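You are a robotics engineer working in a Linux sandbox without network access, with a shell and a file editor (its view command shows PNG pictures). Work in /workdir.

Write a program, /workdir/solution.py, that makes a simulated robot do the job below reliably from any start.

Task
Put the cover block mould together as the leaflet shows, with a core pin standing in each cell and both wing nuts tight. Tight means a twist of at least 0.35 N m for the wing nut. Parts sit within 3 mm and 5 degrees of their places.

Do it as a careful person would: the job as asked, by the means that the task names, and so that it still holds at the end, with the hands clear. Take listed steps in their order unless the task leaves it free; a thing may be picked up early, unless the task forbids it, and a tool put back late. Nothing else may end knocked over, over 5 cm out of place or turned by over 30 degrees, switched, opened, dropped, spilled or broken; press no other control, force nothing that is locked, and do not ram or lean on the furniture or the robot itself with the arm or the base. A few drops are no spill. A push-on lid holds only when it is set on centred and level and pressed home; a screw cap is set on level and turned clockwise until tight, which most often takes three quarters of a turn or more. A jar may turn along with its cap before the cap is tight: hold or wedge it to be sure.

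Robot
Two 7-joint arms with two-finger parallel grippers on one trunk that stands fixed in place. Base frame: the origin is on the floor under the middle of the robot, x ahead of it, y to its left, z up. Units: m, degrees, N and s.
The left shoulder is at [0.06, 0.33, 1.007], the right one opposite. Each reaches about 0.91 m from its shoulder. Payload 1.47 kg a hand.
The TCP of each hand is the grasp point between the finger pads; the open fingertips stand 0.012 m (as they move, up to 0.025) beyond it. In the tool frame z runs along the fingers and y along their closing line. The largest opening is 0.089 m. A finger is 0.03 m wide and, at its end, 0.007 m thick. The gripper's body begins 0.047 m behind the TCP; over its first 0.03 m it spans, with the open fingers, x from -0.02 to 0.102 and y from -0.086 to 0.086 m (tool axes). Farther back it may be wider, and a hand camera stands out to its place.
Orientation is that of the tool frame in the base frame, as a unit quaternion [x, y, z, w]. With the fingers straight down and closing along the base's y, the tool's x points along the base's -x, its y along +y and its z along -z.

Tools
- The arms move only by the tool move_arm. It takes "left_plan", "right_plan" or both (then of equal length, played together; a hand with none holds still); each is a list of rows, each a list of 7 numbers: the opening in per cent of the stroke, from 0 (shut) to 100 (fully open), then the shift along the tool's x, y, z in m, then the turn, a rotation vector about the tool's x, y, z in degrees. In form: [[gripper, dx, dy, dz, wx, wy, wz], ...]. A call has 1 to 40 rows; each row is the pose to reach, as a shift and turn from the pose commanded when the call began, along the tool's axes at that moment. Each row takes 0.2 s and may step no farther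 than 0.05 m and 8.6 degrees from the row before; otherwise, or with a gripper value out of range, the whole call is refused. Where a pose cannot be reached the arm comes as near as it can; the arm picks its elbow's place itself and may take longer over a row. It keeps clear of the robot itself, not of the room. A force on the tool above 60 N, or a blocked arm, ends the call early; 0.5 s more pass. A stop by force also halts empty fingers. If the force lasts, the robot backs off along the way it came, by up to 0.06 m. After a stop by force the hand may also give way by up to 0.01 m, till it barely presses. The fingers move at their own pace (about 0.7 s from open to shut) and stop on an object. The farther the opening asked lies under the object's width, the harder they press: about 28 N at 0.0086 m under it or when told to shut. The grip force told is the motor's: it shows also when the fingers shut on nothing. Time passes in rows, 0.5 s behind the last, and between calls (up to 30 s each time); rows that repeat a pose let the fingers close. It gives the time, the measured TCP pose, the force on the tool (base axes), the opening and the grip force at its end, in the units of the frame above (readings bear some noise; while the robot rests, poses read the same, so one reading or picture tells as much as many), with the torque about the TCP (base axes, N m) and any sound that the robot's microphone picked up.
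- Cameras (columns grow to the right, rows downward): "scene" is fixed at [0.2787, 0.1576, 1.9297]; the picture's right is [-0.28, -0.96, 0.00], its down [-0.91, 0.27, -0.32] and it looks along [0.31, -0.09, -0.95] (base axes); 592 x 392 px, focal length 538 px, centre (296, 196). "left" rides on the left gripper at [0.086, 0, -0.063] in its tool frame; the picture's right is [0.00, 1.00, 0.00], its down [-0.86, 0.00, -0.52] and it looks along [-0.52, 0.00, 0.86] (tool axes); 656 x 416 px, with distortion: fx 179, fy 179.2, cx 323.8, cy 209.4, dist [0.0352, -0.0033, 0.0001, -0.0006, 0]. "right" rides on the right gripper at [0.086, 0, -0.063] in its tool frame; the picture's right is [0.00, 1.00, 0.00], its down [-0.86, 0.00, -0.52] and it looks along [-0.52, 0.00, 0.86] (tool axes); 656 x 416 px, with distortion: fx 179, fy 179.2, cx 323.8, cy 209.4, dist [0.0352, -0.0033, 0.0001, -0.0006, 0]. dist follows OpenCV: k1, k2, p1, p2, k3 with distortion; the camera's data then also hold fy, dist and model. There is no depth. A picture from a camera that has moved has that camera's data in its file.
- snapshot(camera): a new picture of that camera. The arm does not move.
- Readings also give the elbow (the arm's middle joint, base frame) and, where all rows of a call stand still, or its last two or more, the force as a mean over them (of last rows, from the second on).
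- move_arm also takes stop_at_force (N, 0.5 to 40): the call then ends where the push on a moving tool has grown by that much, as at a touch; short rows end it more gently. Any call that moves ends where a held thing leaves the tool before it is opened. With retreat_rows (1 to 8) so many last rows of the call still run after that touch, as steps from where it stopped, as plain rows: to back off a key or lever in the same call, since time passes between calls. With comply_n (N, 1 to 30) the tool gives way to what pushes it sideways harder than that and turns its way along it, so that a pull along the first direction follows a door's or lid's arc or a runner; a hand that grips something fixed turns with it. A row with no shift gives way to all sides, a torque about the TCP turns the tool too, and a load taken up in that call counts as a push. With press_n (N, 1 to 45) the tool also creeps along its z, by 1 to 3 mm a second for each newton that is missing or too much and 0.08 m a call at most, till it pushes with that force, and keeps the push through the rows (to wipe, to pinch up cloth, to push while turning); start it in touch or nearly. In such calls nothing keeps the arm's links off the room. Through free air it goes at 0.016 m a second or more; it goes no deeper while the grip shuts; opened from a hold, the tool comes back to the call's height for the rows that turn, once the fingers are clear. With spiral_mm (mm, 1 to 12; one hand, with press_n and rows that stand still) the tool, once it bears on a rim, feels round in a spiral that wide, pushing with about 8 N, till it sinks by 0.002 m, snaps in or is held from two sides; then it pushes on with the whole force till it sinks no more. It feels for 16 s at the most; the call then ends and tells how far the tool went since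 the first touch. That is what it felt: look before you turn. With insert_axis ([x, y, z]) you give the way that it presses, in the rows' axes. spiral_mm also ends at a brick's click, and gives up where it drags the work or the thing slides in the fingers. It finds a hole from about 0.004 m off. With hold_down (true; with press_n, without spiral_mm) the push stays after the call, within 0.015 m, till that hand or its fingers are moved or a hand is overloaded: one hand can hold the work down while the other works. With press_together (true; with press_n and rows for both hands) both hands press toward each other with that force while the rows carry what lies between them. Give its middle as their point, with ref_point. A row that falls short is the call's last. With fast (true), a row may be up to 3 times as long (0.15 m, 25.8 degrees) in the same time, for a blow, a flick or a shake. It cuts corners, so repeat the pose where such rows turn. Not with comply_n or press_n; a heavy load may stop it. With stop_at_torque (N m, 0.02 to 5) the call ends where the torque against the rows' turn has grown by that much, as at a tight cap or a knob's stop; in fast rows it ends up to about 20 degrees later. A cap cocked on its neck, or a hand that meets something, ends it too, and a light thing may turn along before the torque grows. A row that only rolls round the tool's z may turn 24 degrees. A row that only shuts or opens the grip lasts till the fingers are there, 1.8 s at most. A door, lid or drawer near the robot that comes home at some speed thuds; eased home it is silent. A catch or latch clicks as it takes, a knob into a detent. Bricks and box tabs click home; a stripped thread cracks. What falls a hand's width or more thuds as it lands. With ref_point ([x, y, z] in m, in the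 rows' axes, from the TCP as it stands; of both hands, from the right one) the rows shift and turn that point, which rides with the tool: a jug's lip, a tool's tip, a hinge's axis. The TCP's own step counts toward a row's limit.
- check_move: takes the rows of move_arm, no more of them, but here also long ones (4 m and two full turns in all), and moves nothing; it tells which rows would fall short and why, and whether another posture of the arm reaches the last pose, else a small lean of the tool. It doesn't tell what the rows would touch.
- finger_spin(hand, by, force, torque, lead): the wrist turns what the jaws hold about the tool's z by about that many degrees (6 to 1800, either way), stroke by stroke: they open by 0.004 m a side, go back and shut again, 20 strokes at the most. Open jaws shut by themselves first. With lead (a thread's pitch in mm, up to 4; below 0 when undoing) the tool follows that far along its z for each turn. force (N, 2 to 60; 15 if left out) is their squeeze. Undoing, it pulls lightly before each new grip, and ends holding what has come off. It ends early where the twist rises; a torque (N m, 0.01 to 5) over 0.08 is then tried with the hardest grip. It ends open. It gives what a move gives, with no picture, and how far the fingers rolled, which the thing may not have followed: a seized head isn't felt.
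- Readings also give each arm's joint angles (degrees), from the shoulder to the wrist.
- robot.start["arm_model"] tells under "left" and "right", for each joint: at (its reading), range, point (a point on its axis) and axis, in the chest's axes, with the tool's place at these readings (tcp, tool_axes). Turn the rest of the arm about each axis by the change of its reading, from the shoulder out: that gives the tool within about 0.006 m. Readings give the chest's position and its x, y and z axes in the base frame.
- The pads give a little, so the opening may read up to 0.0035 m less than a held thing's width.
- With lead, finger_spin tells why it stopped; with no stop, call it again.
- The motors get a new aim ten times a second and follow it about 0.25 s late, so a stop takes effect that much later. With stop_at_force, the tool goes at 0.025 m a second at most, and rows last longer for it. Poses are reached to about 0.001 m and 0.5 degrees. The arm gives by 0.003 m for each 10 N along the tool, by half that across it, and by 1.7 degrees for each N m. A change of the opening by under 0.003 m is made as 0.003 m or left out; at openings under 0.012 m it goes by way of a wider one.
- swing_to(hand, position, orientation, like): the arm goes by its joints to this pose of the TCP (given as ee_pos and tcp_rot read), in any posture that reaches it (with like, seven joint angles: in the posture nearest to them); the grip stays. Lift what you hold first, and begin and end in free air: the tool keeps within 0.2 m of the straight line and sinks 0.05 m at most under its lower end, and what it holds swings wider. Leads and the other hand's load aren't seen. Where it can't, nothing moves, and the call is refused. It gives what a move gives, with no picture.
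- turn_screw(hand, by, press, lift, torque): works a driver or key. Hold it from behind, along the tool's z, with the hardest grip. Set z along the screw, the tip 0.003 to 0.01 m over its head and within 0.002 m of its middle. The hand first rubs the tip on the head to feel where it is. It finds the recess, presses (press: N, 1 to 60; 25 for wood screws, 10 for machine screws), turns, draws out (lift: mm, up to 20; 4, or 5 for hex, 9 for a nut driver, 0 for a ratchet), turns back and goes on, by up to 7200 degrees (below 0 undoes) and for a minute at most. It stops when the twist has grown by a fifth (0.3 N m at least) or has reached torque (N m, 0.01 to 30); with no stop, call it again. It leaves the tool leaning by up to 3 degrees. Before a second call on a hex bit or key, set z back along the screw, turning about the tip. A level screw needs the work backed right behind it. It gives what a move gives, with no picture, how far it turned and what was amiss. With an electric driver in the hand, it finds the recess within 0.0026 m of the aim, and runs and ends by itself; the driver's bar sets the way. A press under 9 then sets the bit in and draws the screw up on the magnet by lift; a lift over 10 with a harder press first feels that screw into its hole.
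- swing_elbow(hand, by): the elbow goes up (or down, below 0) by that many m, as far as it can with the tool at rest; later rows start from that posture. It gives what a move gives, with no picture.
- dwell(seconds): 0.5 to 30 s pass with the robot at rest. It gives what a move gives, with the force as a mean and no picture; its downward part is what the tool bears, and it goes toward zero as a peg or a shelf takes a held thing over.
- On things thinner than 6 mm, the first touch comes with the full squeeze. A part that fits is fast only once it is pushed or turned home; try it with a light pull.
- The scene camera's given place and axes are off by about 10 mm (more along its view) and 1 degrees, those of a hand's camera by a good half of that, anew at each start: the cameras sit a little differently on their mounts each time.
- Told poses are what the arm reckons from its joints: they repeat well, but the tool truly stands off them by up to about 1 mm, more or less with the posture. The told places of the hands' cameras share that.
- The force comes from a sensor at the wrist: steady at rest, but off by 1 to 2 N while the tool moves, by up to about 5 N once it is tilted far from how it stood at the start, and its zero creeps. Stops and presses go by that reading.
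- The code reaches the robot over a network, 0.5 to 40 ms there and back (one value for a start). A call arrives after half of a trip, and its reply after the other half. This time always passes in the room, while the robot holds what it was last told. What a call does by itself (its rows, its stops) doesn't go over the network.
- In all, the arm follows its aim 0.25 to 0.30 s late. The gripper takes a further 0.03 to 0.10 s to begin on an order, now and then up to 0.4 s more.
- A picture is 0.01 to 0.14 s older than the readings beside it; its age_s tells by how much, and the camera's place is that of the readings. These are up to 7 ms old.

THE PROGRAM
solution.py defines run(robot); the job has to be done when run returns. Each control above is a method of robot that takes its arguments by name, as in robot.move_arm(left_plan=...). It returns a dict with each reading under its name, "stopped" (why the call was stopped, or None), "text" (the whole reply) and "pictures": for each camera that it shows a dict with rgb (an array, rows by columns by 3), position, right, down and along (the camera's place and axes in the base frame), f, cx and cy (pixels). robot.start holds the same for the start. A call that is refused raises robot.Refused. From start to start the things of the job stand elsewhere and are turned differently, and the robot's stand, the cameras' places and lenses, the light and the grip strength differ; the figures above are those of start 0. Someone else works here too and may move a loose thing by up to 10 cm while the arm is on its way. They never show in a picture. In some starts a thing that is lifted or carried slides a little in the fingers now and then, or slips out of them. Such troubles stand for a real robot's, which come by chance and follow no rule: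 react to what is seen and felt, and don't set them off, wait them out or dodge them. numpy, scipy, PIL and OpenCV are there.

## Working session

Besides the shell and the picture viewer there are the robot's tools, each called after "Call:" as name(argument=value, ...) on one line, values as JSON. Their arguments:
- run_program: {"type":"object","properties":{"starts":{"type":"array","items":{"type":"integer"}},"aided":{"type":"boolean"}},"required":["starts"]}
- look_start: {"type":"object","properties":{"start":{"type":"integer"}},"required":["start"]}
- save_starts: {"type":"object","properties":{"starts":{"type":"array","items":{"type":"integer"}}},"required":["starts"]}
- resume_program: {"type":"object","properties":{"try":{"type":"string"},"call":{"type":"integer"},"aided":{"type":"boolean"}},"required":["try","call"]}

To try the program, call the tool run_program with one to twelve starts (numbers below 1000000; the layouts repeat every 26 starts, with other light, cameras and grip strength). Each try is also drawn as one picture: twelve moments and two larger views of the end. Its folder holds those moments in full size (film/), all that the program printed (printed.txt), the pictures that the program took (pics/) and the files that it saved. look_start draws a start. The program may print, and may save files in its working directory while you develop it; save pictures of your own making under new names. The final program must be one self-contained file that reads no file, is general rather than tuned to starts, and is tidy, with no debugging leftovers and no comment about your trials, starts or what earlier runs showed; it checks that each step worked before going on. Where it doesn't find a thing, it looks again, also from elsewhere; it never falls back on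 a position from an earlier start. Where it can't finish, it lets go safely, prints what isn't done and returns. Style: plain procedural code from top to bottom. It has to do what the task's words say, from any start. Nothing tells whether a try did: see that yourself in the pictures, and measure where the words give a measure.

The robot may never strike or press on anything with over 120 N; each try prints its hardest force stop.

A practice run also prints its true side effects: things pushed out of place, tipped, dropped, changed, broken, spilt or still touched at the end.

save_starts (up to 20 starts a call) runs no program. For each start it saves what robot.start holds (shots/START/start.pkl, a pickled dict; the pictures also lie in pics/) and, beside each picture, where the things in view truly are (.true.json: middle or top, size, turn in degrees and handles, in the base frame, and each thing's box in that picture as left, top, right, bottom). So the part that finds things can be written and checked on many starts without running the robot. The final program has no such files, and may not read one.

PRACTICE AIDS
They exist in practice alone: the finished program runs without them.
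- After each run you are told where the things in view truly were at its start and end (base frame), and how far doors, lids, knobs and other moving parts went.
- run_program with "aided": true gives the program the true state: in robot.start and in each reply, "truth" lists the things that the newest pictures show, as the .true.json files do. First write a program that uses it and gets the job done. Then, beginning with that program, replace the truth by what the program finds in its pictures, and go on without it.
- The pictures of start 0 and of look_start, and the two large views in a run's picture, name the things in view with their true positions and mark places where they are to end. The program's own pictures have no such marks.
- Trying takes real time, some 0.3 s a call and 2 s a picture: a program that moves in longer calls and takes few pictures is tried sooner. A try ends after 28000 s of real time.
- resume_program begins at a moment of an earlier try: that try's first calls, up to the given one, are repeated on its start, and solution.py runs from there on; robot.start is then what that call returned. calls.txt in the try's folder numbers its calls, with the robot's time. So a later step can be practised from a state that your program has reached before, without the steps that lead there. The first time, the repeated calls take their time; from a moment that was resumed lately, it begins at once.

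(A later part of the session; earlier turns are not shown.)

```bash
cd /workdir && cat src/p5_plan.py
```

```text
# ---------------------------------------------------------------- choosing hand and grip

def lowest_point(grasp, gap):
    """How high the hand's lowest corner is over the bench."""
    return apply(grasp, hand_shape(round(1000 * gap))["corners"])[:, 2].min() - world["bench"][2, 3]


def off_the_bench(grasp, width, point, beyond):
    """The grasp with the pads slid up until they clear the bench, or None if they then miss the point held."""
    too_low = max(min((point[2] - world["bench"][2, 3]) / 4, 0.003) - lowest_point(grasp, width), 0)
    aside = np.clip(2 * too_low * grasp[2, 0], -0.011, 0.011)
    back = max(too_low - aside * grasp[2, 0], 0) / -grasp[2, 2]
    return grasp @ frame((aside, 0, -back)) if back < beyond + 0.001 else None


def grips(part):
    """Yields the ways to take a part, each with the tool's pose on the bench and in the part's frame.

    A grip may be askew: the closing pads then turn the part square to them, about the point held.
    """
    for number, (across, width, point, beyond) in enumerate(HOLDS[part["kind"]]):
        if abs((part["pose"] @ frame(turn=across))[2, 1]) > 0.72:
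            continue
        self_squaring = part["kind"] in ("side", "block", "nut") and width != WING_SPAN
        skews = [(0, 0, 0)] + self_squaring * [(0, 0, -20), (0, 0, 20), (-10, 0, 0), (10, 0, 0)]
        for flip, pitch, skew in product((0, 180), np.arange(-180, 180, 7.5), skews):
            square = tool_frame(mm(point), flip, across)
            pitched = frame(turn=(0, pitch, 0)) @ frame((0, 0, mm(beyond) - fingertip(mm(width))))
            ideal = part["pose"] @ square @ frame(turn=skew) @ pitched
            if lean_of(ideal) > LEAN_LIMIT:
                continue
            squared = ideal @ inverse(square @ pitched)
            grasp = off_the_bench(ideal, mm(width), apply(part["pose"], mm(point)), mm(beyond))
            for slack in () if grasp is None else (0.010, 0.005):
                yield {"grasp": grasp, "squared": squared, "on part": inverse(squared) @ grasp, "width": mm(width),
                       "gap": min(mm(width) + 2 * slack + 0.0007 * np.abs(skew).max(), STROKE),
                       "least width": mm(width) - 0.003, "straight": number == 0 and pitch == 0,
                       "cost": 50 * any(skew) + 1500 * np.linalg.norm(grasp - ideal)
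                       + 25 * (number > 0 and part["kind"] != "pin")}


def pinch(points, depth):
    """Where pads that reach to a depth meet points of the tool frame, and how apt these are to squeeze out."""
    x, y, z = points.T
    held, near = ((np.abs(x) < 0.013 + margin) & (z < depth - 0.002 + margin) for margin in (0, 0.003))
    if held.sum() < 20:
        return 0.0, 0.0, np.inf
    low, high = y[held].min(), y[held].max()
    first, second = (points[held & (np.abs(y - end) < 0.0015)].mean(axis=0)[::2] for end in (low, high))
    taper = (np.ptp(y[near]) - (high - low)) / 0.006
    return low, high, taper + np.linalg.norm(first - second) / (high - low + 0.015)


def makeshift_grips(part, others):
    """Yields grips on whatever stands out of a part, good enough to lift it out of a tight spot."""
    shape = world["shapes"][part["kind"]]
    probes = shape["middle"] + np.random.default_rng(0).uniform(-1, 1, (100000, 3)) * shape["half"]
    skin = apply(part["pose"], probes[np.abs(distance_to(shape, probes) + 0.0003) < 0.0003][:4000])
    leans = [np.zeros(3), *ring(0, 0, 0, 15, 8), *ring(0, 0, 0, 32, 8)]
    for lean, heading, aside in product(leans, range(0, 180, 15), (0, -0.008, 0.008, -0.016, 0.016)):
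        level = bearing(world["bench"][:3, 0]) + heading
        pose = tool_frame(apply(part["pose"], shape["core"]), level, lean) @ frame((aside, 0, 0))
        points = apply(inverse(pose), skin)
        top = points[np.abs(points[:, 0]) < 0.015, 2].min(initial=0)
        for bite in (0.008, 0.012, 0.016, 0.022, 0.03):
            low, high, risk = pinch(points, top + bite)
            width = high - low
            if risk > 1.2 or release_gap(width) > STROKE:
                continue
            grasp = pose @ frame((0, (low + high) / 2, top + bite - fingertip(width)))
            if clearance(hand_shape(round(500 * width)), grasp, others, 0.001) < 0.001:
                break
            for grasp in (grasp, grasp @ frame(turn=180 * UP)):
                yield {"grasp": grasp, "on part": inverse(part["pose"]) @ grasp, "width": width, "least width": 0.0025,
                       "gap": width + 0.008, "cost": 150 * risk + 1000 * abs(aside) + 0.5 / bite}


def strain(hand, pose, height):
    """What it costs to lean, roll and stretch for a pose; infinite if the way down to it is out of reach."""
    above = raised(pose, height)
    if lean_of(pose) > LEAN_LIMIT or not (within_reach(hand, pose) and within_reach(hand, above)):
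        return np.inf
    stretch, roll = stretch_and_roll(hand, above)
    return lean_of(pose) + abs(roll) / 30 + 20 * stretch + 800 * max(stretch - 0.63, 0)


def awkwardness(hand, pose, gap, others):
    """What it costs to bring the hand to a pose with a cramped wrist or close by other things."""
    swivel, bend, roll = upright_posture(hand, pose)[4:]
    if abs(swivel) > 110 or abs(roll) > 168 or lowest_point(pose, gap) < 0 or elbow_excess(hand, pose):
        return np.inf
    room, things = 0.009, obstacles(others, parked(other_hand(hand)))
    for on_the_way in (pose, backed(pose, 0.02), backed(pose, 0.04), backed(pose, 0.06), raised(pose, 0.03)):
        room = clearance(hand_shape(round(1000 * gap)), on_the_way, things, room)
        if room < 0.002:
            return np.inf
    return 8000 * (0.009 - room) + 4 * max(20 - bend, 0)


def plan_move(part, ways, targets, height, others):
    """The cheapest of the ways to carry the part to one of the target poses, or None."""
    options = [(way["cost"] + strain(way["hand"], target @ way["on part"], height), way, target)
               for way in ways if way.get("taking") != np.inf for target in targets]
    best, least = None, np.inf
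    for cost, way, target in sorted(options, key=lambda option: option[0]):
        if cost >= least:
            break
        if "taking" not in way:
            way["taking"] = awkwardness(way["hand"], way["grasp"], way["gap"], others + [part])
        cost += way["taking"]
        if cost < least:
            cost += awkwardness(way["hand"], target @ way["on part"], release_gap(way["width"]), others)
        if cost < least:
            best, least = dict(way, target=target, cost=cost), cost
    return best


def release_gap(width):
    return width + 0.010


def with_hands(part, options):
    """The grips that a hand can reach, each with that hand; those that keep failing cost more."""
    ways = []
    for grip, hand in product(options, HANDS):
        failures = sum(is_alike(grip["grasp"], failed) for failed in part["failed grasps"])
        ways.append(dict(grip, hand=hand, cost=grip["cost"] + 60 * (failures // 2) + strain(hand, grip["grasp"], HOVER)))
    return [way for way in ways if way["cost"] < np.inf]


def ways_to_take(part, others):
    shape = world["shapes"][part["kind"]]
    room = clearance(shape, part["pose"], others, 0.003) - 0.001
    return with_hands(part, [grip for grip in grips(part) if clearance(shape, grip["squared"], others, 0.003) > room])


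def plan_fitting(part, place, others):
    """A move straight to the part's place in the mould. A nut has to be held by its wing tips, from above."""
    kind = part["kind"]
    ways = [way for way in ways_to_take(part, others) if kind != "nut" or way["straight"]]
    targets = [place_pose(place) @ frame(turn=turn * UP) for turn in range(0, 360, 30 if kind == "nut" else SYMMETRY[kind])]
    return plan_move(part, ways, targets, mm(ENTRY[kind]) + 0.015, others)


def free_spots(near, others, spacing):
    """Spots on the bench that have room round them, by their distance from the near points and from a shoulder."""
    spots = apply(world["bench"], grid(BENCH - 0.15, spacing)).reshape(-1, 3)
    for thing in others:
        spots = spots[distance_to(world["shapes"][thing["kind"]], apply(inverse(thing["pose"]), spots)) > 0.055]
    stretch = np.array([np.linalg.norm((spots - SHOULDER[hand])[:, :2], axis=1) for hand in HANDS]).min(axis=0)
    detour = sum(np.linalg.norm(spots - point, axis=1) for point in near)
    return spots[np.argsort(detour + 3 * np.maximum(np.abs(stretch - 0.52) - 0.06, 0))]


def moves_to_spot(part, ways, turn, spot, others):
    """The moves that set the part down on a spot in this turn, one for each heading that works, cheapest first."""
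    kind = part["kind"]
    rests = [resting(kind, turn)] + (kind != "side" and turn != UPRIGHT) * [resting(kind, turn) @ frame(turn=180 * UP)]
    moves = []
    for rest in rests:
        suited = [way for way in ways if lean_of(rest @ way["on part"]) < LEAN_LIMIT
                  and lowest_point(frame(spot) @ rest @ way["on part"], way["width"]) > 0]
        for heading in range(0, 360, 30):
            target = frame(spot, heading * UP) @ rest
            if clearance(world["shapes"][kind], target, others, 0.05) > 0.04:
                move = plan_move(part, suited, [target], HOVER, others)
                if move and awkwardness(move["hand"], slid_out(target @ move["on part"]), move["gap"], others) < np.inf:
                    moves.append(dict(move, ground=frame(spot, heading * UP)))
    return sorted(moves, key=lambda move: move["cost"])


def stages_of(kind):
    """The turns in which a part can be set down, each with the one that it ends in; the most useful come first."""
    return [(UPRIGHT, UPRIGHT)] + SETTLES.get(kind, []) + [(turn, turn) for turn in FALLEN[kind]]


def plan_stopover(part, place, others, stages, spots):
    """A move to a spot on the bench from which the part can be fitted, or brought to an earlier one of the stages."""
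    ways = ways_to_take(part, others)
    for number, (turn, settled) in enumerate(stages):
        tries = ((spot, move) for spot in spots[:80:1 if turn == UPRIGHT else 5]
                 for move in moves_to_spot(part, ways, turn, spot, others)[:2 if settled == UPRIGHT else 12])
        for spot, move in islice(tries, 36):
            then = dict(part, pose=move["ground"] @ resting(part["kind"], settled))
            fitting = plan_fitting(then, place, others)
            if fitting and fitting["cost"] < (90 if settled == UPRIGHT else np.inf):
                return dict(move, stays=turn == settled)
            if settled != UPRIGHT and plan_stopover(then, place, others, stages[:number], [spot]):
                return dict(move, stays=turn == settled)
    return None


def plan_next(part, place):
    """The next move of a part: straight to its place, unless that is awkward and a stopover is possible."""
    others, goal = things_but(part), place_pose(place)[:3, 3]
    fitting = plan_fitting(part, place, others)
    if fitting and (fitting["cost"] < 130 or part["kind"] == "pin"):
        return fitting
    spots = free_spots([part["pose"][:3, 3], goal], others, 0.04)
    spots = spots[np.linalg.norm((spots - SHOULDER[nearest_hand(goal)])[:, :2], axis=1) < 0.66]
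    return plan_stopover(part, place, others, stages_of(part["kind"]), spots) or fitting


def plan_rescue(part):
    """A move that lifts the part out by a makeshift grip and lets it settle on a free spot, or None."""
    others, rest = things_but(part), resting(part["kind"], turn_of(part["pose"]))
    ways = with_hands(part, makeshift_grips(part, others))
    for spot in free_spots([part["pose"][:3, 3]], others, 0.06)[:25]:
        targets = [target for target in (frame(spot, heading * UP) @ rest for heading in (0, -60, 60))
                   if clearance(world["shapes"][part["kind"]], target, others, 0.07) > 0.06]
        move = plan_move(part, ways, targets, HOVER, others)
        if move:
            return move
    return None


def openness(part, shift, others):
    """How much room a part has on a way along the bench, and how handy it lies at the end."""
    points = apply(part["pose"], world["shapes"][part["kind"]]["points"]) + shift * [[[0.3]], [[0.65]], [[1]]]
    room = np.min([distance_to(world["shapes"][thing["kind"]], apply(inverse(thing["pose"]), points))
                   for thing in others], axis=0)
    end = middle_of(part) + shift
    stretch = np.linalg.norm((end - SHOULDER[nearest_hand(end)])[:2])
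    return np.minimum(room, 0.06).mean() + 2 * min(room.min(), 0) - 0.3 * max(abs(stretch - 0.55) - 0.1, 0)


def plan_drag(part):
    """The hand, where it sets its shut fingertips on the part, and the shift that draws the part into the open."""
    others, shape = things_but(part), world["shapes"][part["kind"]]
    core, corners = apply(part["pose"], shape["core"]), apply(part["pose"], shape["corners"])
    touches = []
    for hand, off_centre, outward, sideways in product(HANDS, (0, 0.7), range(0, 61, 10), (0, -20, 20)):
        point = core + off_centre * (min(corners, key=lambda corner: np.linalg.norm(corner - SHOULDER[hand])) - core)
        out = unit((point - SHOULDER[hand]) * [1, 1, 0])
        for roll in range(-150, 151, 30):
            pose = tool_frame((0, 0, 0), bearing(out) + roll, outward * np.cross(out, UP) + sideways * out)
            tips = apply(pose, box(-0.015, 0.015, -0.007, 0.007, fingertip(0), fingertip(0)))
            pose = moved(pose, point - tips[tips[:, 2] < tips[:, 2].min() + 0.001].mean(axis=0))
            if strain(hand, pose, HOVER) < np.inf:
                while clearance(hand_shape(0), pose, [part], 0.001) < 0:
                    pose = raised(pose, 0.003)
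                cost = 100 * off_centre + strain(hand, pose, 0.03) + awkwardness(hand, pose, 0, others)
                touches.append((cost, hand, pose))
    for shift in sorted(ring(0, 0, 0, 0.06), key=lambda shift: -openness(part, shift, others))[:8]:
        for cost, hand, pose in sorted(touches, key=lambda touch: touch[0]):
            way = [moved(pose, share * shift) for share in (0.25, 0.5, 0.75, 1)]
            if cost < np.inf and all(strain(hand, on, 0.03) + awkwardness(hand, on, 0, others) < np.inf for on in way):
                return hand, pose, shift
    return lose(part, "lies out of the fingers' reach")
```

```bash
cd /workdir && cat src/p1_shapes.py src/p3_motion.py
```

```text
"""Puts the cover block mould together: sides, dividers, end blocks, wing nuts, core pins.

Things are found by colour and outline in the hand cameras, which are first calibrated on the
mould's base plate. Poses are 4 x 4 matrices in the base frame, in metres and degrees.
"""
from functools import cache
from itertools import islice, product

import cv2
import numpy as np
from scipy.ndimage import gaussian_filter
from scipy.optimize import linear_sum_assignment
from scipy.spatial import ConvexHull
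from scipy.spatial.transform import Rotation

HANDS = ("left", "right")
MIRROR = {"left": 1, "right": -1}
UP = np.array([0.0, 0.0, 1.0])

# The robot.
SHOULDER = {"left": np.array([0.06, 0.33, 1.007]), "right": np.array([0.06, -0.33, 1.007])}
UPPER_ARM, FOREARM = 0.2977, 0.3512
ELBOW_OFFSET, ELBOW_STRAIGHT = 10.2, 22.9
WRIST_BEHIND, WRIST_ASIDE = 0.247, 0.076
STRETCH_RANGE = (0.25, 0.644)
ROLL_LIMIT, LEAN_LIMIT = 160.0, 62.0
STROKE = 0.0887
CAMERA_AT = np.array([0.086, 0.0, -0.063])
CLEAR_SIGHT = np.array([-0.34, 0.0, 0.94])

# The mould's proportions in millimetres; its true size is measured.
PLATE_THICKNESS = 16.0
CELL_PITCH = 56.0
STUD_X, STUD_HEIGHT = 103.0, 62.0
THREAD_PITCH = 1.5
RACK_FLOOR, RACK_SLOT_X = 6.0, 25.0
BLOCK_HEIGHT = 49.6
PIN_DEPTH = 12.0

# The leaflet's steps in order: each part's places on the plate as (x, y, z, heading).
PLACES = {
    "side": [(0, 36, 0, 180), (0, -36, 0, 0)],
    "divider": [(-CELL_PITCH / 2, 0, 0, 0), (CELL_PITCH / 2, 0, 0, 0)],
    "block": [(-STUD_X, 0, 0, 0), (STUD_X, 0, 0, 0)],
    "nut": [(-STUD_X, 0, BLOCK_HEIGHT, 0), (STUD_X, 0, BLOCK_HEIGHT, 0)],
    "pin": [(-CELL_PITCH, 0, -PIN_DEPTH, 0), (0, 0, -PIN_DEPTH, 0), (CELL_PITCH, 0, -PIN_DEPTH, 0)],
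}
# How far above its place a part first meets the mould, and the turn after which it looks the same.
ENTRY = {"side": 12.0, "divider": 40.0, "block": STUD_HEIGHT, "nut": STUD_HEIGHT - BLOCK_HEIGHT, "pin": PIN_DEPTH}
SYMMETRY = {"side": 360, "divider": 180, "block": 180, "nut": 180, "pin": 30}

# Where a part can be held: the turn that puts the closing line (y) across it, the width between
# the pads, the point held, and how far the fingertips reach beyond that point.
ACROSS_X, ACROSS_Y, ACROSS_Z = (0, 0, 90), (0, 0, 0), (90, 0, 0)
WING_SPAN, HUB_WIDTH, PIN_HEAD = 50.6, 22.0, (0, 0, 66)
HOLDS = {
    "side": [(ACROSS_Y, 22, (0, 0, 26), 12), (ACROSS_Z, 40, (0, 0, 20), 8)],
    "divider": [(ACROSS_X, 6, (0, 0, 50), 9), (ACROSS_Y, 26, (0, 0, 52), 7), (ACROSS_Y, 56.8, (0, 0, 28), 7)],
    "block": [(ACROSS_X, 44, (0, y, 35), 12) for y in (0, -18, 18)]
             + [(across, width, (x, 0, z), 9) for x in (-12, 12)
                for across, width, z in ((ACROSS_Y, 49, 15), (ACROSS_Z, BLOCK_HEIGHT, BLOCK_HEIGHT / 2))],
    "nut": [(ACROSS_X, WING_SPAN, (0, 0, 17), 10), (ACROSS_Y, 4.2, (-19, 0, 20), 5), (ACROSS_Y, 4.2, (19, 0, 20), 5)],
    "pin": [((0, 0, heading), 18, PIN_HEAD, 9) for heading in range(0, 180, 30)],
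}
# The turns in which a part lies still when it has fallen over, those nearest to being stood up first.
FALLEN = {"side": [(90, 0, 0), (-90, 0, 0)], "divider": [(0, 90, 0)], "pin": [(0, 85, 0)],
          "block": [(59, 0, 0), (0, 90, 0), (180, 0, 0)], "nut": [(90, 0, 0), (123, 0, 0)]}
# Tilts at which a part can be let go, each with the turn in which it then comes to rest.
UPRIGHT = (0, 0, 0)
SETTLES = {"block": [((0, 25, 0), UPRIGHT), ((22, 0, 0), UPRIGHT), ((78, 0, 0), (59, 0, 0))],
           "nut": [((30, 0, 0), UPRIGHT)], "side": [((0, 90, 0), (0, 90, 0)), ((0, -90, 0), (0, -90, 0))]}

# The share of their outline by which things with faint edges are believed.
LEAST_OUTLINE = {"pin": 0.3, "nut": 0.4, "cube": 0.36}

HOVER = 0.06
OVER_MOULD = 0.095
SNUG_TWIST, TIGHT_TWIST = 0.2, 0.55
TWIST_ROLL, HALF_TURN = 135.0, 179.0
SPARE_TRIES = 8

# Half the length and width of the bench top round the plate. Walls stand behind it and to its right.
BENCH = np.array([0.60, 0.42])

# What is known so far: the robot's last reply, the calibration, the shapes and the things.
world = {}


# ---------------------------------------------------------------- poses

def frame(position=(0, 0, 0), turn=(0, 0, 0)):
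    pose = np.eye(4)
    pose[:3, :3] = cv2.Rodrigues(np.radians(np.asarray(turn, float)))[0]
    pose[:3, 3] = position
    return pose


def apply(pose, points):
    return np.asarray(points) @ pose[:3, :3].T + pose[:3, 3]


def inverse(pose):
    return np.linalg.inv(pose)


def turn_of(pose):
    return Rotation.from_matrix(pose[:3, :3]).as_rotvec(degrees=True)


def moved(pose, shift=(0, 0, 0), turn=(0, 0, 0)):
    """The pose turned about its own origin and shifted, both along the base's axes."""
    result = frame(turn=turn) @ pose
    result[:3, 3] = pose[:3, 3] + shift
    return result


def raised(pose, height):
    return moved(pose, height * UP)


def backed(pose, distance):
    """A pose of the tool, drawn back along its fingers."""
    return pose @ frame((0, 0, -distance))


def enlarged(growth):
    return np.diag([1 + growth, 1 + growth, 1 + growth, 1])


def bearing(vector):
    return np.degrees(np.arctan2(vector[1], vector[0]))


def angle_between(a, b):
    return np.degrees(np.arctan2(np.linalg.norm(np.cross(a, b)), np.dot(a, b)))


def is_alike(pose, other):
    return np.linalg.norm((pose - other)[:3, 3]) < 0.012 and np.linalg.norm(pose - other) < 0.3


def wrap(angle):
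    return (angle + 180.0) % 360.0 - 180.0


def unit(vectors):
    return vectors / np.maximum(np.linalg.norm(vectors, axis=-1, keepdims=True), 1e-12)


def mm(length):
    """A length of the mould's proportions at its measured size, in metres."""
    return np.asarray(length, float) * 0.001 * world["scale"]


# ---------------------------------------------------------------- shapes

def box(x0, x1, y0, y1, z0, z1):
    return np.array([[x, y, z] for x in (x0, x1) for y in (y0, y1) for z in (z0, z1)], float)


def ring(x, y, z, radius, corners=16):
    angle = np.arange(corners) * 2 * np.pi / corners
    return np.column_stack([x + radius * np.cos(angle), y + radius * np.sin(angle), np.full(corners, z)])


def lathe(x, y, profile):
    return np.vstack([ring(x, y, z, radius) for radius, z in profile])


def mirrored(half_thickness, outline):
    """A solid that is symmetric in x and y, from one half of its outline in (y, z)."""
    return np.array([[x, side * y, z] for x in (-half_thickness, half_thickness)
                     for side in (-1, 1) for y, z in outline], float)


def hull_planes(corners):
    planes = ConvexHull(corners).equations
    return planes[np.unique(planes.round(5), axis=0, return_index=True)[1]]


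def make_shape(solids, marks=(), spacing=0.003):
    """A shape of convex solids, with points along their edges and along outlines on top faces.

    Each row of "edges" holds a point, the edge's direction and the normals of its two faces.
    """
    planes = [hull_planes(solid) for solid in solids]
    lines = [(a, b, UP, UP) for mark in marks for a, b in zip(mark, np.roll(mark, 1, axis=0))]
    for solid in solids:
        hull = ConvexHull(solid)
        normals = hull.equations[:, :3]
        for face, neighbours in enumerate(hull.neighbors):
            for opposite, other in enumerate(neighbours):
                if other > face and normals[face] @ normals[other] < 0.9999:
                    a, b = solid[np.delete(hull.simplices[face], opposite)]
                    lines.append((a, b, normals[face], normals[other]))
    edges = []
    for a, b, first, second in lines:
        count = max(1, round(np.linalg.norm(b - a) / spacing))
        edges += [(a + (b - a) * (k + 0.5) / count, unit(b - a), first, second) for k in range(count)]
    edges = np.array(edges)
    buried = np.zeros(len(edges), bool)
    for face, other in ((2, 3), (3, 2)):
        beside = edges[:, 0] + 0.0003 * edges[:, face] - 0.0001 * edges[:, other]
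        for plane in planes:
            buried |= (beside @ plane[:, :3].T + plane[:, 3]).max(axis=1) < 0
    corners = np.vstack(solids)
    return {"solids": solids, "planes": planes, "edges": edges[~buried], "corners": corners,
            "points": np.vstack([corners, edges[:, 0]]), "half": np.ptp(corners, axis=0) / 2,
            "inner": np.vstack([(solid + solid.mean(axis=0)) / 2 for solid in solids]),
            "middle": (corners.min(axis=0) + corners.max(axis=0)) / 2,
            "core": max(solids, key=lambda solid: ConvexHull(solid).volume).mean(axis=0),
            "radius": np.linalg.norm(np.ptp(corners, axis=0)) / 2}


def build_shapes():
    """Each thing stands upright on the origin of its frame; the plate's origin is in its top."""
    wing = [(9, 2.7), (13.2, 2.7), (21.3, 10), (25, 15), (25, 19.4), (22.5, 24.5), (16.3, 24.5), (9, 11.9)]
    tab = mirrored(3, [(13, 40), (13, 57), (10, 60)])
    slab = box(-150, 150, -70, 70, -PLATE_THICKNESS, 0)
    designs = {
        "slab": ([slab], [], 8),
        "plate": ([slab] + [lathe(x, 0, [(5, 0), (5, STUD_HEIGHT)]) for x in (-STUD_X, STUD_X)]
                  + [lathe(x, y, [(4, 0), (4, 11)]) for x in (-CELL_PITCH, CELL_PITCH) for y in (-38, 38)],
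                  [[(-55, -67, 0), (55, -67, 0), (55, -53, 0), (-55, -53, 0)]], 6),
        "side": ([box(-125, 125, -11, 7, 0, 40)]
                 + [box(a, b, 7, 11, 0, 40) for a, b in ((-125, -32), (-24, 24), (32, 125))],
                 [ring(x, -2, 40, 5.5) for x in (-CELL_PITCH, CELL_PITCH)], 4),
        "divider": ([mirrored(3, [(25.5, 0), (28.4, 3), (28.4, 40)]), tab], [], 2),
        "block": ([mirrored(22, [(20.5, 0), (24.5, 4), (24.5, 39.5)]), box(-22, 22, -46, 46, 39.5, 49.6)],
                  [ring(0, 0, 49.6, 6.2)], 3),
        "nut": ([lathe(0, 0, [(11.8, 0), (9.7, 12)])]
                + [[(side * x, y, z) for x, z in wing for y in (-2.1, 2.1)] for side in (-1, 1)],
                [ring(0, 0, 12, 5.3)], 2),
        "pin": ([lathe(0, 0, [(2.8, 0), (4, 2), (4, 56)]), lathe(0, 0, [(9, 56), (9, 74.5), (7.5, 76)])], [], 3),
        "divider pair": ([solid + [x, 0, RACK_FLOOR] for x in (-RACK_SLOT_X, RACK_SLOT_X)
                          for solid in (mirrored(3, [(28.4, 14), (28.4, 40)]), tab)], [], 2),
        "divider rack": ([box(a, b, -35, 35, 0, 20) for a, b in ((-46, -29), (-21, 21), (29, 46))], [], 10),
        "pin rack": ([box(-72, 72, -18, 18, 0, 28)], [], 10),
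        "cube": ([box(-25, 25, -25, 25, 0, 40)], [], 10),
        "leaflet foot": ([box(-210, 210, -12, 12, 0, 4)], [], 50),
        "leaflet sheet": ([[(x, y, z) for x in (-210, 210) for y, z in ((-96, 0), (45, 265), (-94, 0))]], [], 10),
        "leaflet": ([[(x, y, z) for x in (-210, 210) for y, z in ((-96, 0), (45, 265), (96, 0))]], [], 10),
    }
    world["shapes"] = {kind: make_shape([mm(s) for s in solids], [mm(m) for m in marks], 0.001 * spacing)
                       for kind, (solids, marks, spacing) in designs.items()}
    right, back = BENCH + 0.04
    world["shapes"]["walls"] = make_shape([box(right, 1, -1, 1, 0, 1), box(-1, 1, back, 1, 0, 1)], spacing=1)
    world["shapes"]["bench"] = make_shape([box(-1, 1, -1, 1, -1, 0)], spacing=2)


def distance_to(shape, points):
    """How far points lie outside a shape; negative within it."""
    return np.min([(points @ planes[:, :3].T + planes[:, 3]).max(axis=-1) for planes in shape["planes"]], axis=0)


def fingertip(gap):
    """How far the fingertips stand beyond the TCP; they swing on links as they close."""
    return np.sqrt(0.055 ** 2 - (gap / 2 - 0.0089) ** 2) - 0.030


def gripper_solids(gap):
    """Fingers, knuckles, links and palm in the tool frame."""
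    pad, tip = gap / 2, fingertip(gap)
    finger = [box(-0.015, 0.015, pad, pad + 0.007, tip - 0.018, tip),
              box(-0.016, 0.016, pad, pad + 0.012, tip - 0.042, tip - 0.018),
              np.vstack([box(-0.016, 0.016, pad, pad + 0.020, tip - 0.045, tip - 0.038),
                         box(-0.008, 0.008, pad, pad + 0.036, tip - 0.070, tip - 0.052),
                         box(-0.008, 0.008, 0.012, 0.060 + 0.6 * pad, -0.085, -0.070),
                         box(-0.018, 0.018, 0.011, 0.030, -0.085, -0.070)])]
    return finger + [solid * [1, -1, 1] for solid in finger] + [box(-0.022, 0.022, -0.045, 0.045, -0.085, -0.047)]


@cache
def hand_shape(gap_mm):
    """The gripper with its body, the wrist and the camera on its stalk."""
    body = lathe(0, 0, [(0.034, -0.07), (0.045, -0.12), (0.055, -0.30)])
    camera = box(0.068, 0.104, -0.018, 0.018, -0.082, -0.045)
    stalk = np.vstack([camera, box(0.03, 0.05, -0.01, 0.01, -0.17, -0.14)])
    return make_shape(gripper_solids(0.001 * gap_mm) + [body, stalk], spacing=0.008)

# ---------------------------------------------------------------- moving

def call(control, hand, aim, arguments):
    """Moves a hand and keeps track of the part in it; returns why the move was stopped, or None."""
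    world["reply"] = getattr(world["robot"], control)(**arguments)
    stopped, part = world["reply"]["stopped"], world["held"]
    world["aim"][hand] = tool_pose(hand) if stopped or "press_n" in arguments else aim
    if part:
        part["pose"] = tool_pose(part["hand"]) @ part["in hand"]
        gap = world["reply"][part["hand"] + "_finger_gap"]
        if gap < 0.002:
            world["held"] = None
            lose(part, "slipped out of the fingers")
        if not holds_width(part["hand"], part["width"]):
            part["width"] = gap
            raise RuntimeError(f"a {part['kind']} shifted in the fingers")
    return stopped


def forget(part):
    part["last seen"], part["pose"], part["place"] = part["pose"], None, None


def lose(part, why):
    forget(part)
    raise RuntimeError(f"a {part['kind']} {why}")


def holds_width(hand, width):
    return abs(world["reply"][hand + "_finger_gap"] - width) < 0.003


def tool_pose(hand, reply=None):
    reply = reply or world["reply"]
    turn = Rotation.from_quat(reply[hand + "_tcp_rot"]).as_rotvec(degrees=True)
    return frame(reply[hand + "_ee_pos"] + world["offset"][hand], turn)


def tool_frame(position, heading, lean=(0, 0, 0)):
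    """Fingers down with the camera toward the heading, then turned by the lean."""
    return frame(position, lean) @ frame(turn=(0, 0, heading)) @ frame(turn=(180, 0, 0))


def lean_of(pose):
    return np.degrees(np.arccos(np.clip(-pose[2, 2], -1, 1)))


def heading_and_lean(pose):
    lean = unit(np.cross(-UP, pose[:3, 2])) * angle_between(-UP, pose[:3, 2])
    return bearing((frame(turn=-lean) @ pose)[:3, 0]), lean


def heading_of(hand):
    return heading_and_lean(world["aim"][hand])[0]


def stretch_and_roll(hand, pose):
    """The distance from shoulder to wrist, and about how far the last joint is turned."""
    out = (pose[:3, 3] - SHOULDER[hand]) @ pose[:3, :3]
    return np.hypot(np.hypot(*out[:2]) - WRIST_ASIDE, out[2] - WRIST_BEHIND), bearing(out)


def within_reach(hand, pose):
    stretch, roll = stretch_and_roll(hand, pose)
    return STRETCH_RANGE[0] < stretch < STRETCH_RANGE[1] and abs(roll) < ROLL_LIMIT


def poses_between(hand, start, end, step=0.04):
    """A straight way that turns the hand round the side on which its last joint has room."""
    (heading, lean), (end_heading, end_lean) = heading_and_lean(start), heading_and_lean(end)
    turn = stretch_and_roll(hand, end)[1] - stretch_and_roll(hand, start)[1]
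    turn += wrap(end_heading - heading - turn)
    if abs(turn) > 345:
        turn = wrap(turn)
    shift = end[:3, 3] - start[:3, 3]
    count = int(max(np.linalg.norm(shift) / step, (abs(turn) + np.linalg.norm(end_lean - lean)) / 8)) + 1
    return [tool_frame(start[:3, 3] + share * shift, heading + share * turn, lean + share * (end_lean - lean))
            for share in np.arange(1, count + 1) / count]


def follow(hand, poses, **options):
    opening = float(np.clip(100 * world["opening"][hand] / STROKE, 0, 100))
    for first in range(0, len(poses), 30):
        batch = poses[first:first + 30]
        steps = [inverse(world["aim"][hand]) @ pose for pose in batch]
        rows = [[opening, *step[:3, 3].tolist(), *turn_of(step).tolist()] for step in steps]
        stopped = call("move_arm", hand, batch[-1], {hand + "_plan": rows, **options})
        if stopped:
            return stopped
    return None


def move_straight(hand, pose, step=0.015, **options):
    return follow(hand, poses_between(hand, world["aim"][hand], pose, step) + 2 * [pose], **options)


def viewpoint(hand, target, roll, height, outward=0, sideways=0):
    """A pose that has the target in clear sight; the hand leans outward as far as its reach demands."""
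    out = unit((target - SHOULDER[hand]) * [1, 1, 0])
    for extra in range(0, 200, 5):
        lean = min(outward + extra, 30)
        pose = tool_frame((0, 0, 0), bearing(out) + roll, lean * np.cross(out, UP) + sideways * out)
        camera, sight = apply(pose, [CAMERA_AT, CLEAR_SIGHT])
        distance = (height + max(camera[2], 0)) / -sight[2]
        pose = moved(pose, target - distance * sight - camera - 0.003 * (outward + extra - lean) * out)
        if stretch_and_roll(hand, pose)[0] < STRETCH_RANGE[1] - 0.02:
            break
    return pose


def upright_posture(hand, pose):
    """About the joint angles that reach the pose with the elbow straight up."""
    roll = stretch_and_roll(hand, pose)[1]
    for _ in range(3):
        wrist = apply(pose @ frame(turn=roll * UP), (-WRIST_ASIDE, 0, -WRIST_BEHIND)) - SHOULDER[hand]
        stretch = np.linalg.norm(wrist)
        at_shoulder, at_elbow = (np.degrees(np.arccos(np.clip((a * a + b * b - c * c) / (2 * a * b), -1, 1)))
                                 for a, b, c in ((UPPER_ARM, stretch, FOREARM), (UPPER_ARM, FOREARM, stretch)))
        lift, bend = angle_between(UP, wrist) - at_shoulder - ELBOW_OFFSET, ELBOW_STRAIGHT + 180 - at_elbow
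        forearm = frame(turn=(0, 0, bearing(wrist))) @ frame(turn=(0, lift + bend, 0))
        roll = bearing(forearm[:3, 2] @ pose[:3, :3])
    fingers, mirror = pose[:3, 2] @ forearm[:3, :3], MIRROR[hand]
    return [float(angle) for angle in (-mirror * bearing(wrist), lift, 0, bend, -mirror * bearing(fingers),
                                       angle_between(UP, fingers), mirror * roll)]


def swing(hand, pose):
    position = (pose[:3, 3] - world["offset"][hand]).tolist()
    orientation = Rotation.from_matrix(pose[:3, :3]).as_quat().tolist()
    return call("swing_to", hand, pose, {"hand": hand, "position": position, "orientation": orientation,
                                         "like": upright_posture(hand, pose)})


def set_opening(hand, gap):
    world["opening"][hand] = min(gap, STROKE)
    follow(hand, [world["aim"][hand]])


def other_hand(hand):
    return HANDS[1 - HANDS.index(hand)]


def nearest_hand(point):
    return min(HANDS, key=lambda hand: np.linalg.norm(point - SHOULDER[hand]))


def toward_wall(point):
    """How far a point lies along the bench toward the wall at its right end."""
    return (point - world["bench"][:3, 3]) @ world["bench"][:3, 0]


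def elbow_excess(hand, pose):
    """By how much the elbow comes too near the wall; as near as the shoulder is always safe."""
    turn, lift = upright_posture(hand, pose)[:2]
    upper_arm = frame(SHOULDER[hand], -MIRROR[hand] * turn * UP) @ frame(turn=(0, lift + ELBOW_OFFSET, 0))
    allowed = max(toward_wall(SHOULDER[hand]) + 0.02, BENCH[0] - 0.13)
    return max(toward_wall(apply(upper_arm, UPPER_ARM * UP)) - allowed, 0)


def parked(hand, roll=0):
    place = SHOULDER[hand] * [0, 1.09, 0] + [0.30, 0, 1.07]
    place += np.clip(toward_wall(place) - (BENCH[0] - 0.11), 0, 0.08) * np.array([1.6, 0.8, 0])
    return tool_frame(place, bearing(place - SHOULDER[hand]) + roll)


def obstacles(things, idle_hand):
    return things + [{"kind": "walls", "pose": world["bench"]}, {"kind": "hand", "pose": idle_hand}]


def room_on_way(hand, poses, enough):
    """The least distance of the hand, and of the part in it, from everything else."""
    part = world["held"]
    things = obstacles(things_but(part) + [bench_top()], tool_pose(other_hand(hand)))
    shape = hand_shape(round(1000 * world["reply"][hand + "_finger_gap"]))
    for pose in poses:
        enough = clearance(shape, pose, things, enough)
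        if part:
            enough = clearance(world["shapes"][part["kind"]], pose @ part["in hand"], things, enough)
    return enough


def drawn_back(hand, pose, height, pull):
    """The pose lifted to at least a height and drawn toward the shoulder, farther if the reach demands."""
    inward = unit((SHOULDER[hand] - pose[:3, 3]) * [1, 1, 0])
    spare = (SHOULDER[hand] - pose[:3, 3]) @ inward - 0.3
    pose = moved(pose, max(height - pose[2, 3], 0) * UP + np.clip(spare, 0, pull) * inward)
    while stretch_and_roll(hand, pose)[0] > STRETCH_RANGE[1]:
        pose = moved(pose, 0.002 * inward)
    return pose


def clear_way(hand, end):
    """The legs of the lowest way to a pose that keeps clear of everything known; near its ends it may be tighter."""
    start = world["aim"][hand]
    ends = [(pose[:3, 3], room_on_way(hand, [pose], 0.025)) for pose in (start, end)]
    elbow_at_ends = max(elbow_excess(hand, start), elbow_excess(hand, end))

    def is_clear(pose, wanted, elbow_allowed):
        needed = min(wanted, *(room + 0.1 * np.linalg.norm(pose[:3, 3] - point) for point, room in ends))
        return elbow_excess(hand, pose) < elbow_allowed and room_on_way(hand, [pose], wanted) >= needed - 0.003

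    low, high = sorted((start[2, 3], end[2, 3]))
    heights = [low] + [min(high + lift, world["bench"][2, 3] + 0.42) for lift in (0, 0.03, 0.06, 0.1, 0.16, 0.26)]
    for wanted, elbow_slack in ((0.025, 0.002), (0.02, 0.02), (0.012, 0.04)):
        for pull, height in sorted(product((0, 0.05, 0.12, 0.22), heights), key=sum):
            corners = [start, drawn_back(hand, start, height, pull), drawn_back(hand, end, height, pull), end]
            legs = [poses_between(hand, a, b, 0.015) for a, b in zip(corners, corners[1:]) if not np.allclose(a, b)]
            if all(is_clear(pose, wanted, elbow_at_ends + elbow_slack) for leg in legs for pose in leg):
                return legs
    raise RuntimeError(f"the {hand} hand has no clear way")


def travel(hand, end):
    for leg in clear_way(hand, drawn_back(hand, end, 0, 0)):
        tilting = angle_between(leg[0][:3, 2], leg[-1][:3, 2])
        for stage in np.array_split(leg, int(max(len(leg) / 13, tilting / 25)) + 1):
            if swing(hand, stage[-1]):
                raise RuntimeError(f"the {hand} hand was stopped on its way")


def park(hand):
    """Draws a hand back to its shoulder, out of the other's way."""
    if np.linalg.norm((tool_pose(hand) - parked(hand))[:3, 3]) > 0.02:
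        rolls = (np.clip(stretch_and_roll(hand, tool_pose(hand))[1], -100, 100), 0, 90, -90)
        travel(hand, max((parked(hand, roll) for roll in rolls), key=lambda pose: room_on_way(hand, [pose], 0.03)))


def lower(hand, pose, force):
    """Goes slowly to a pose, or until a touch; returns how far above the pose the hand ended."""
    move_straight(hand, pose, 0.004, stop_at_force=force)
    return tool_pose(hand)[2, 3] - pose[2, 3]


def rise(hand, height):
    move_straight(hand, drawn_back(hand, raised(world["aim"][hand], height), 0, 0))


def slid_out(pose):
    """The pose that takes leaning fingers out level, from under anything that overhangs them."""
    level = unit(np.cross(pose[:3, 1], UP))
    forward = pose[:3, 2] @ level
    return moved(pose, -0.045 * np.sign(forward) * level) if abs(forward) > 0.6 else pose


def withdraw(hand):
    move_straight(hand, drawn_back(hand, backed(world["aim"][hand], HOVER), 0, 0))
```

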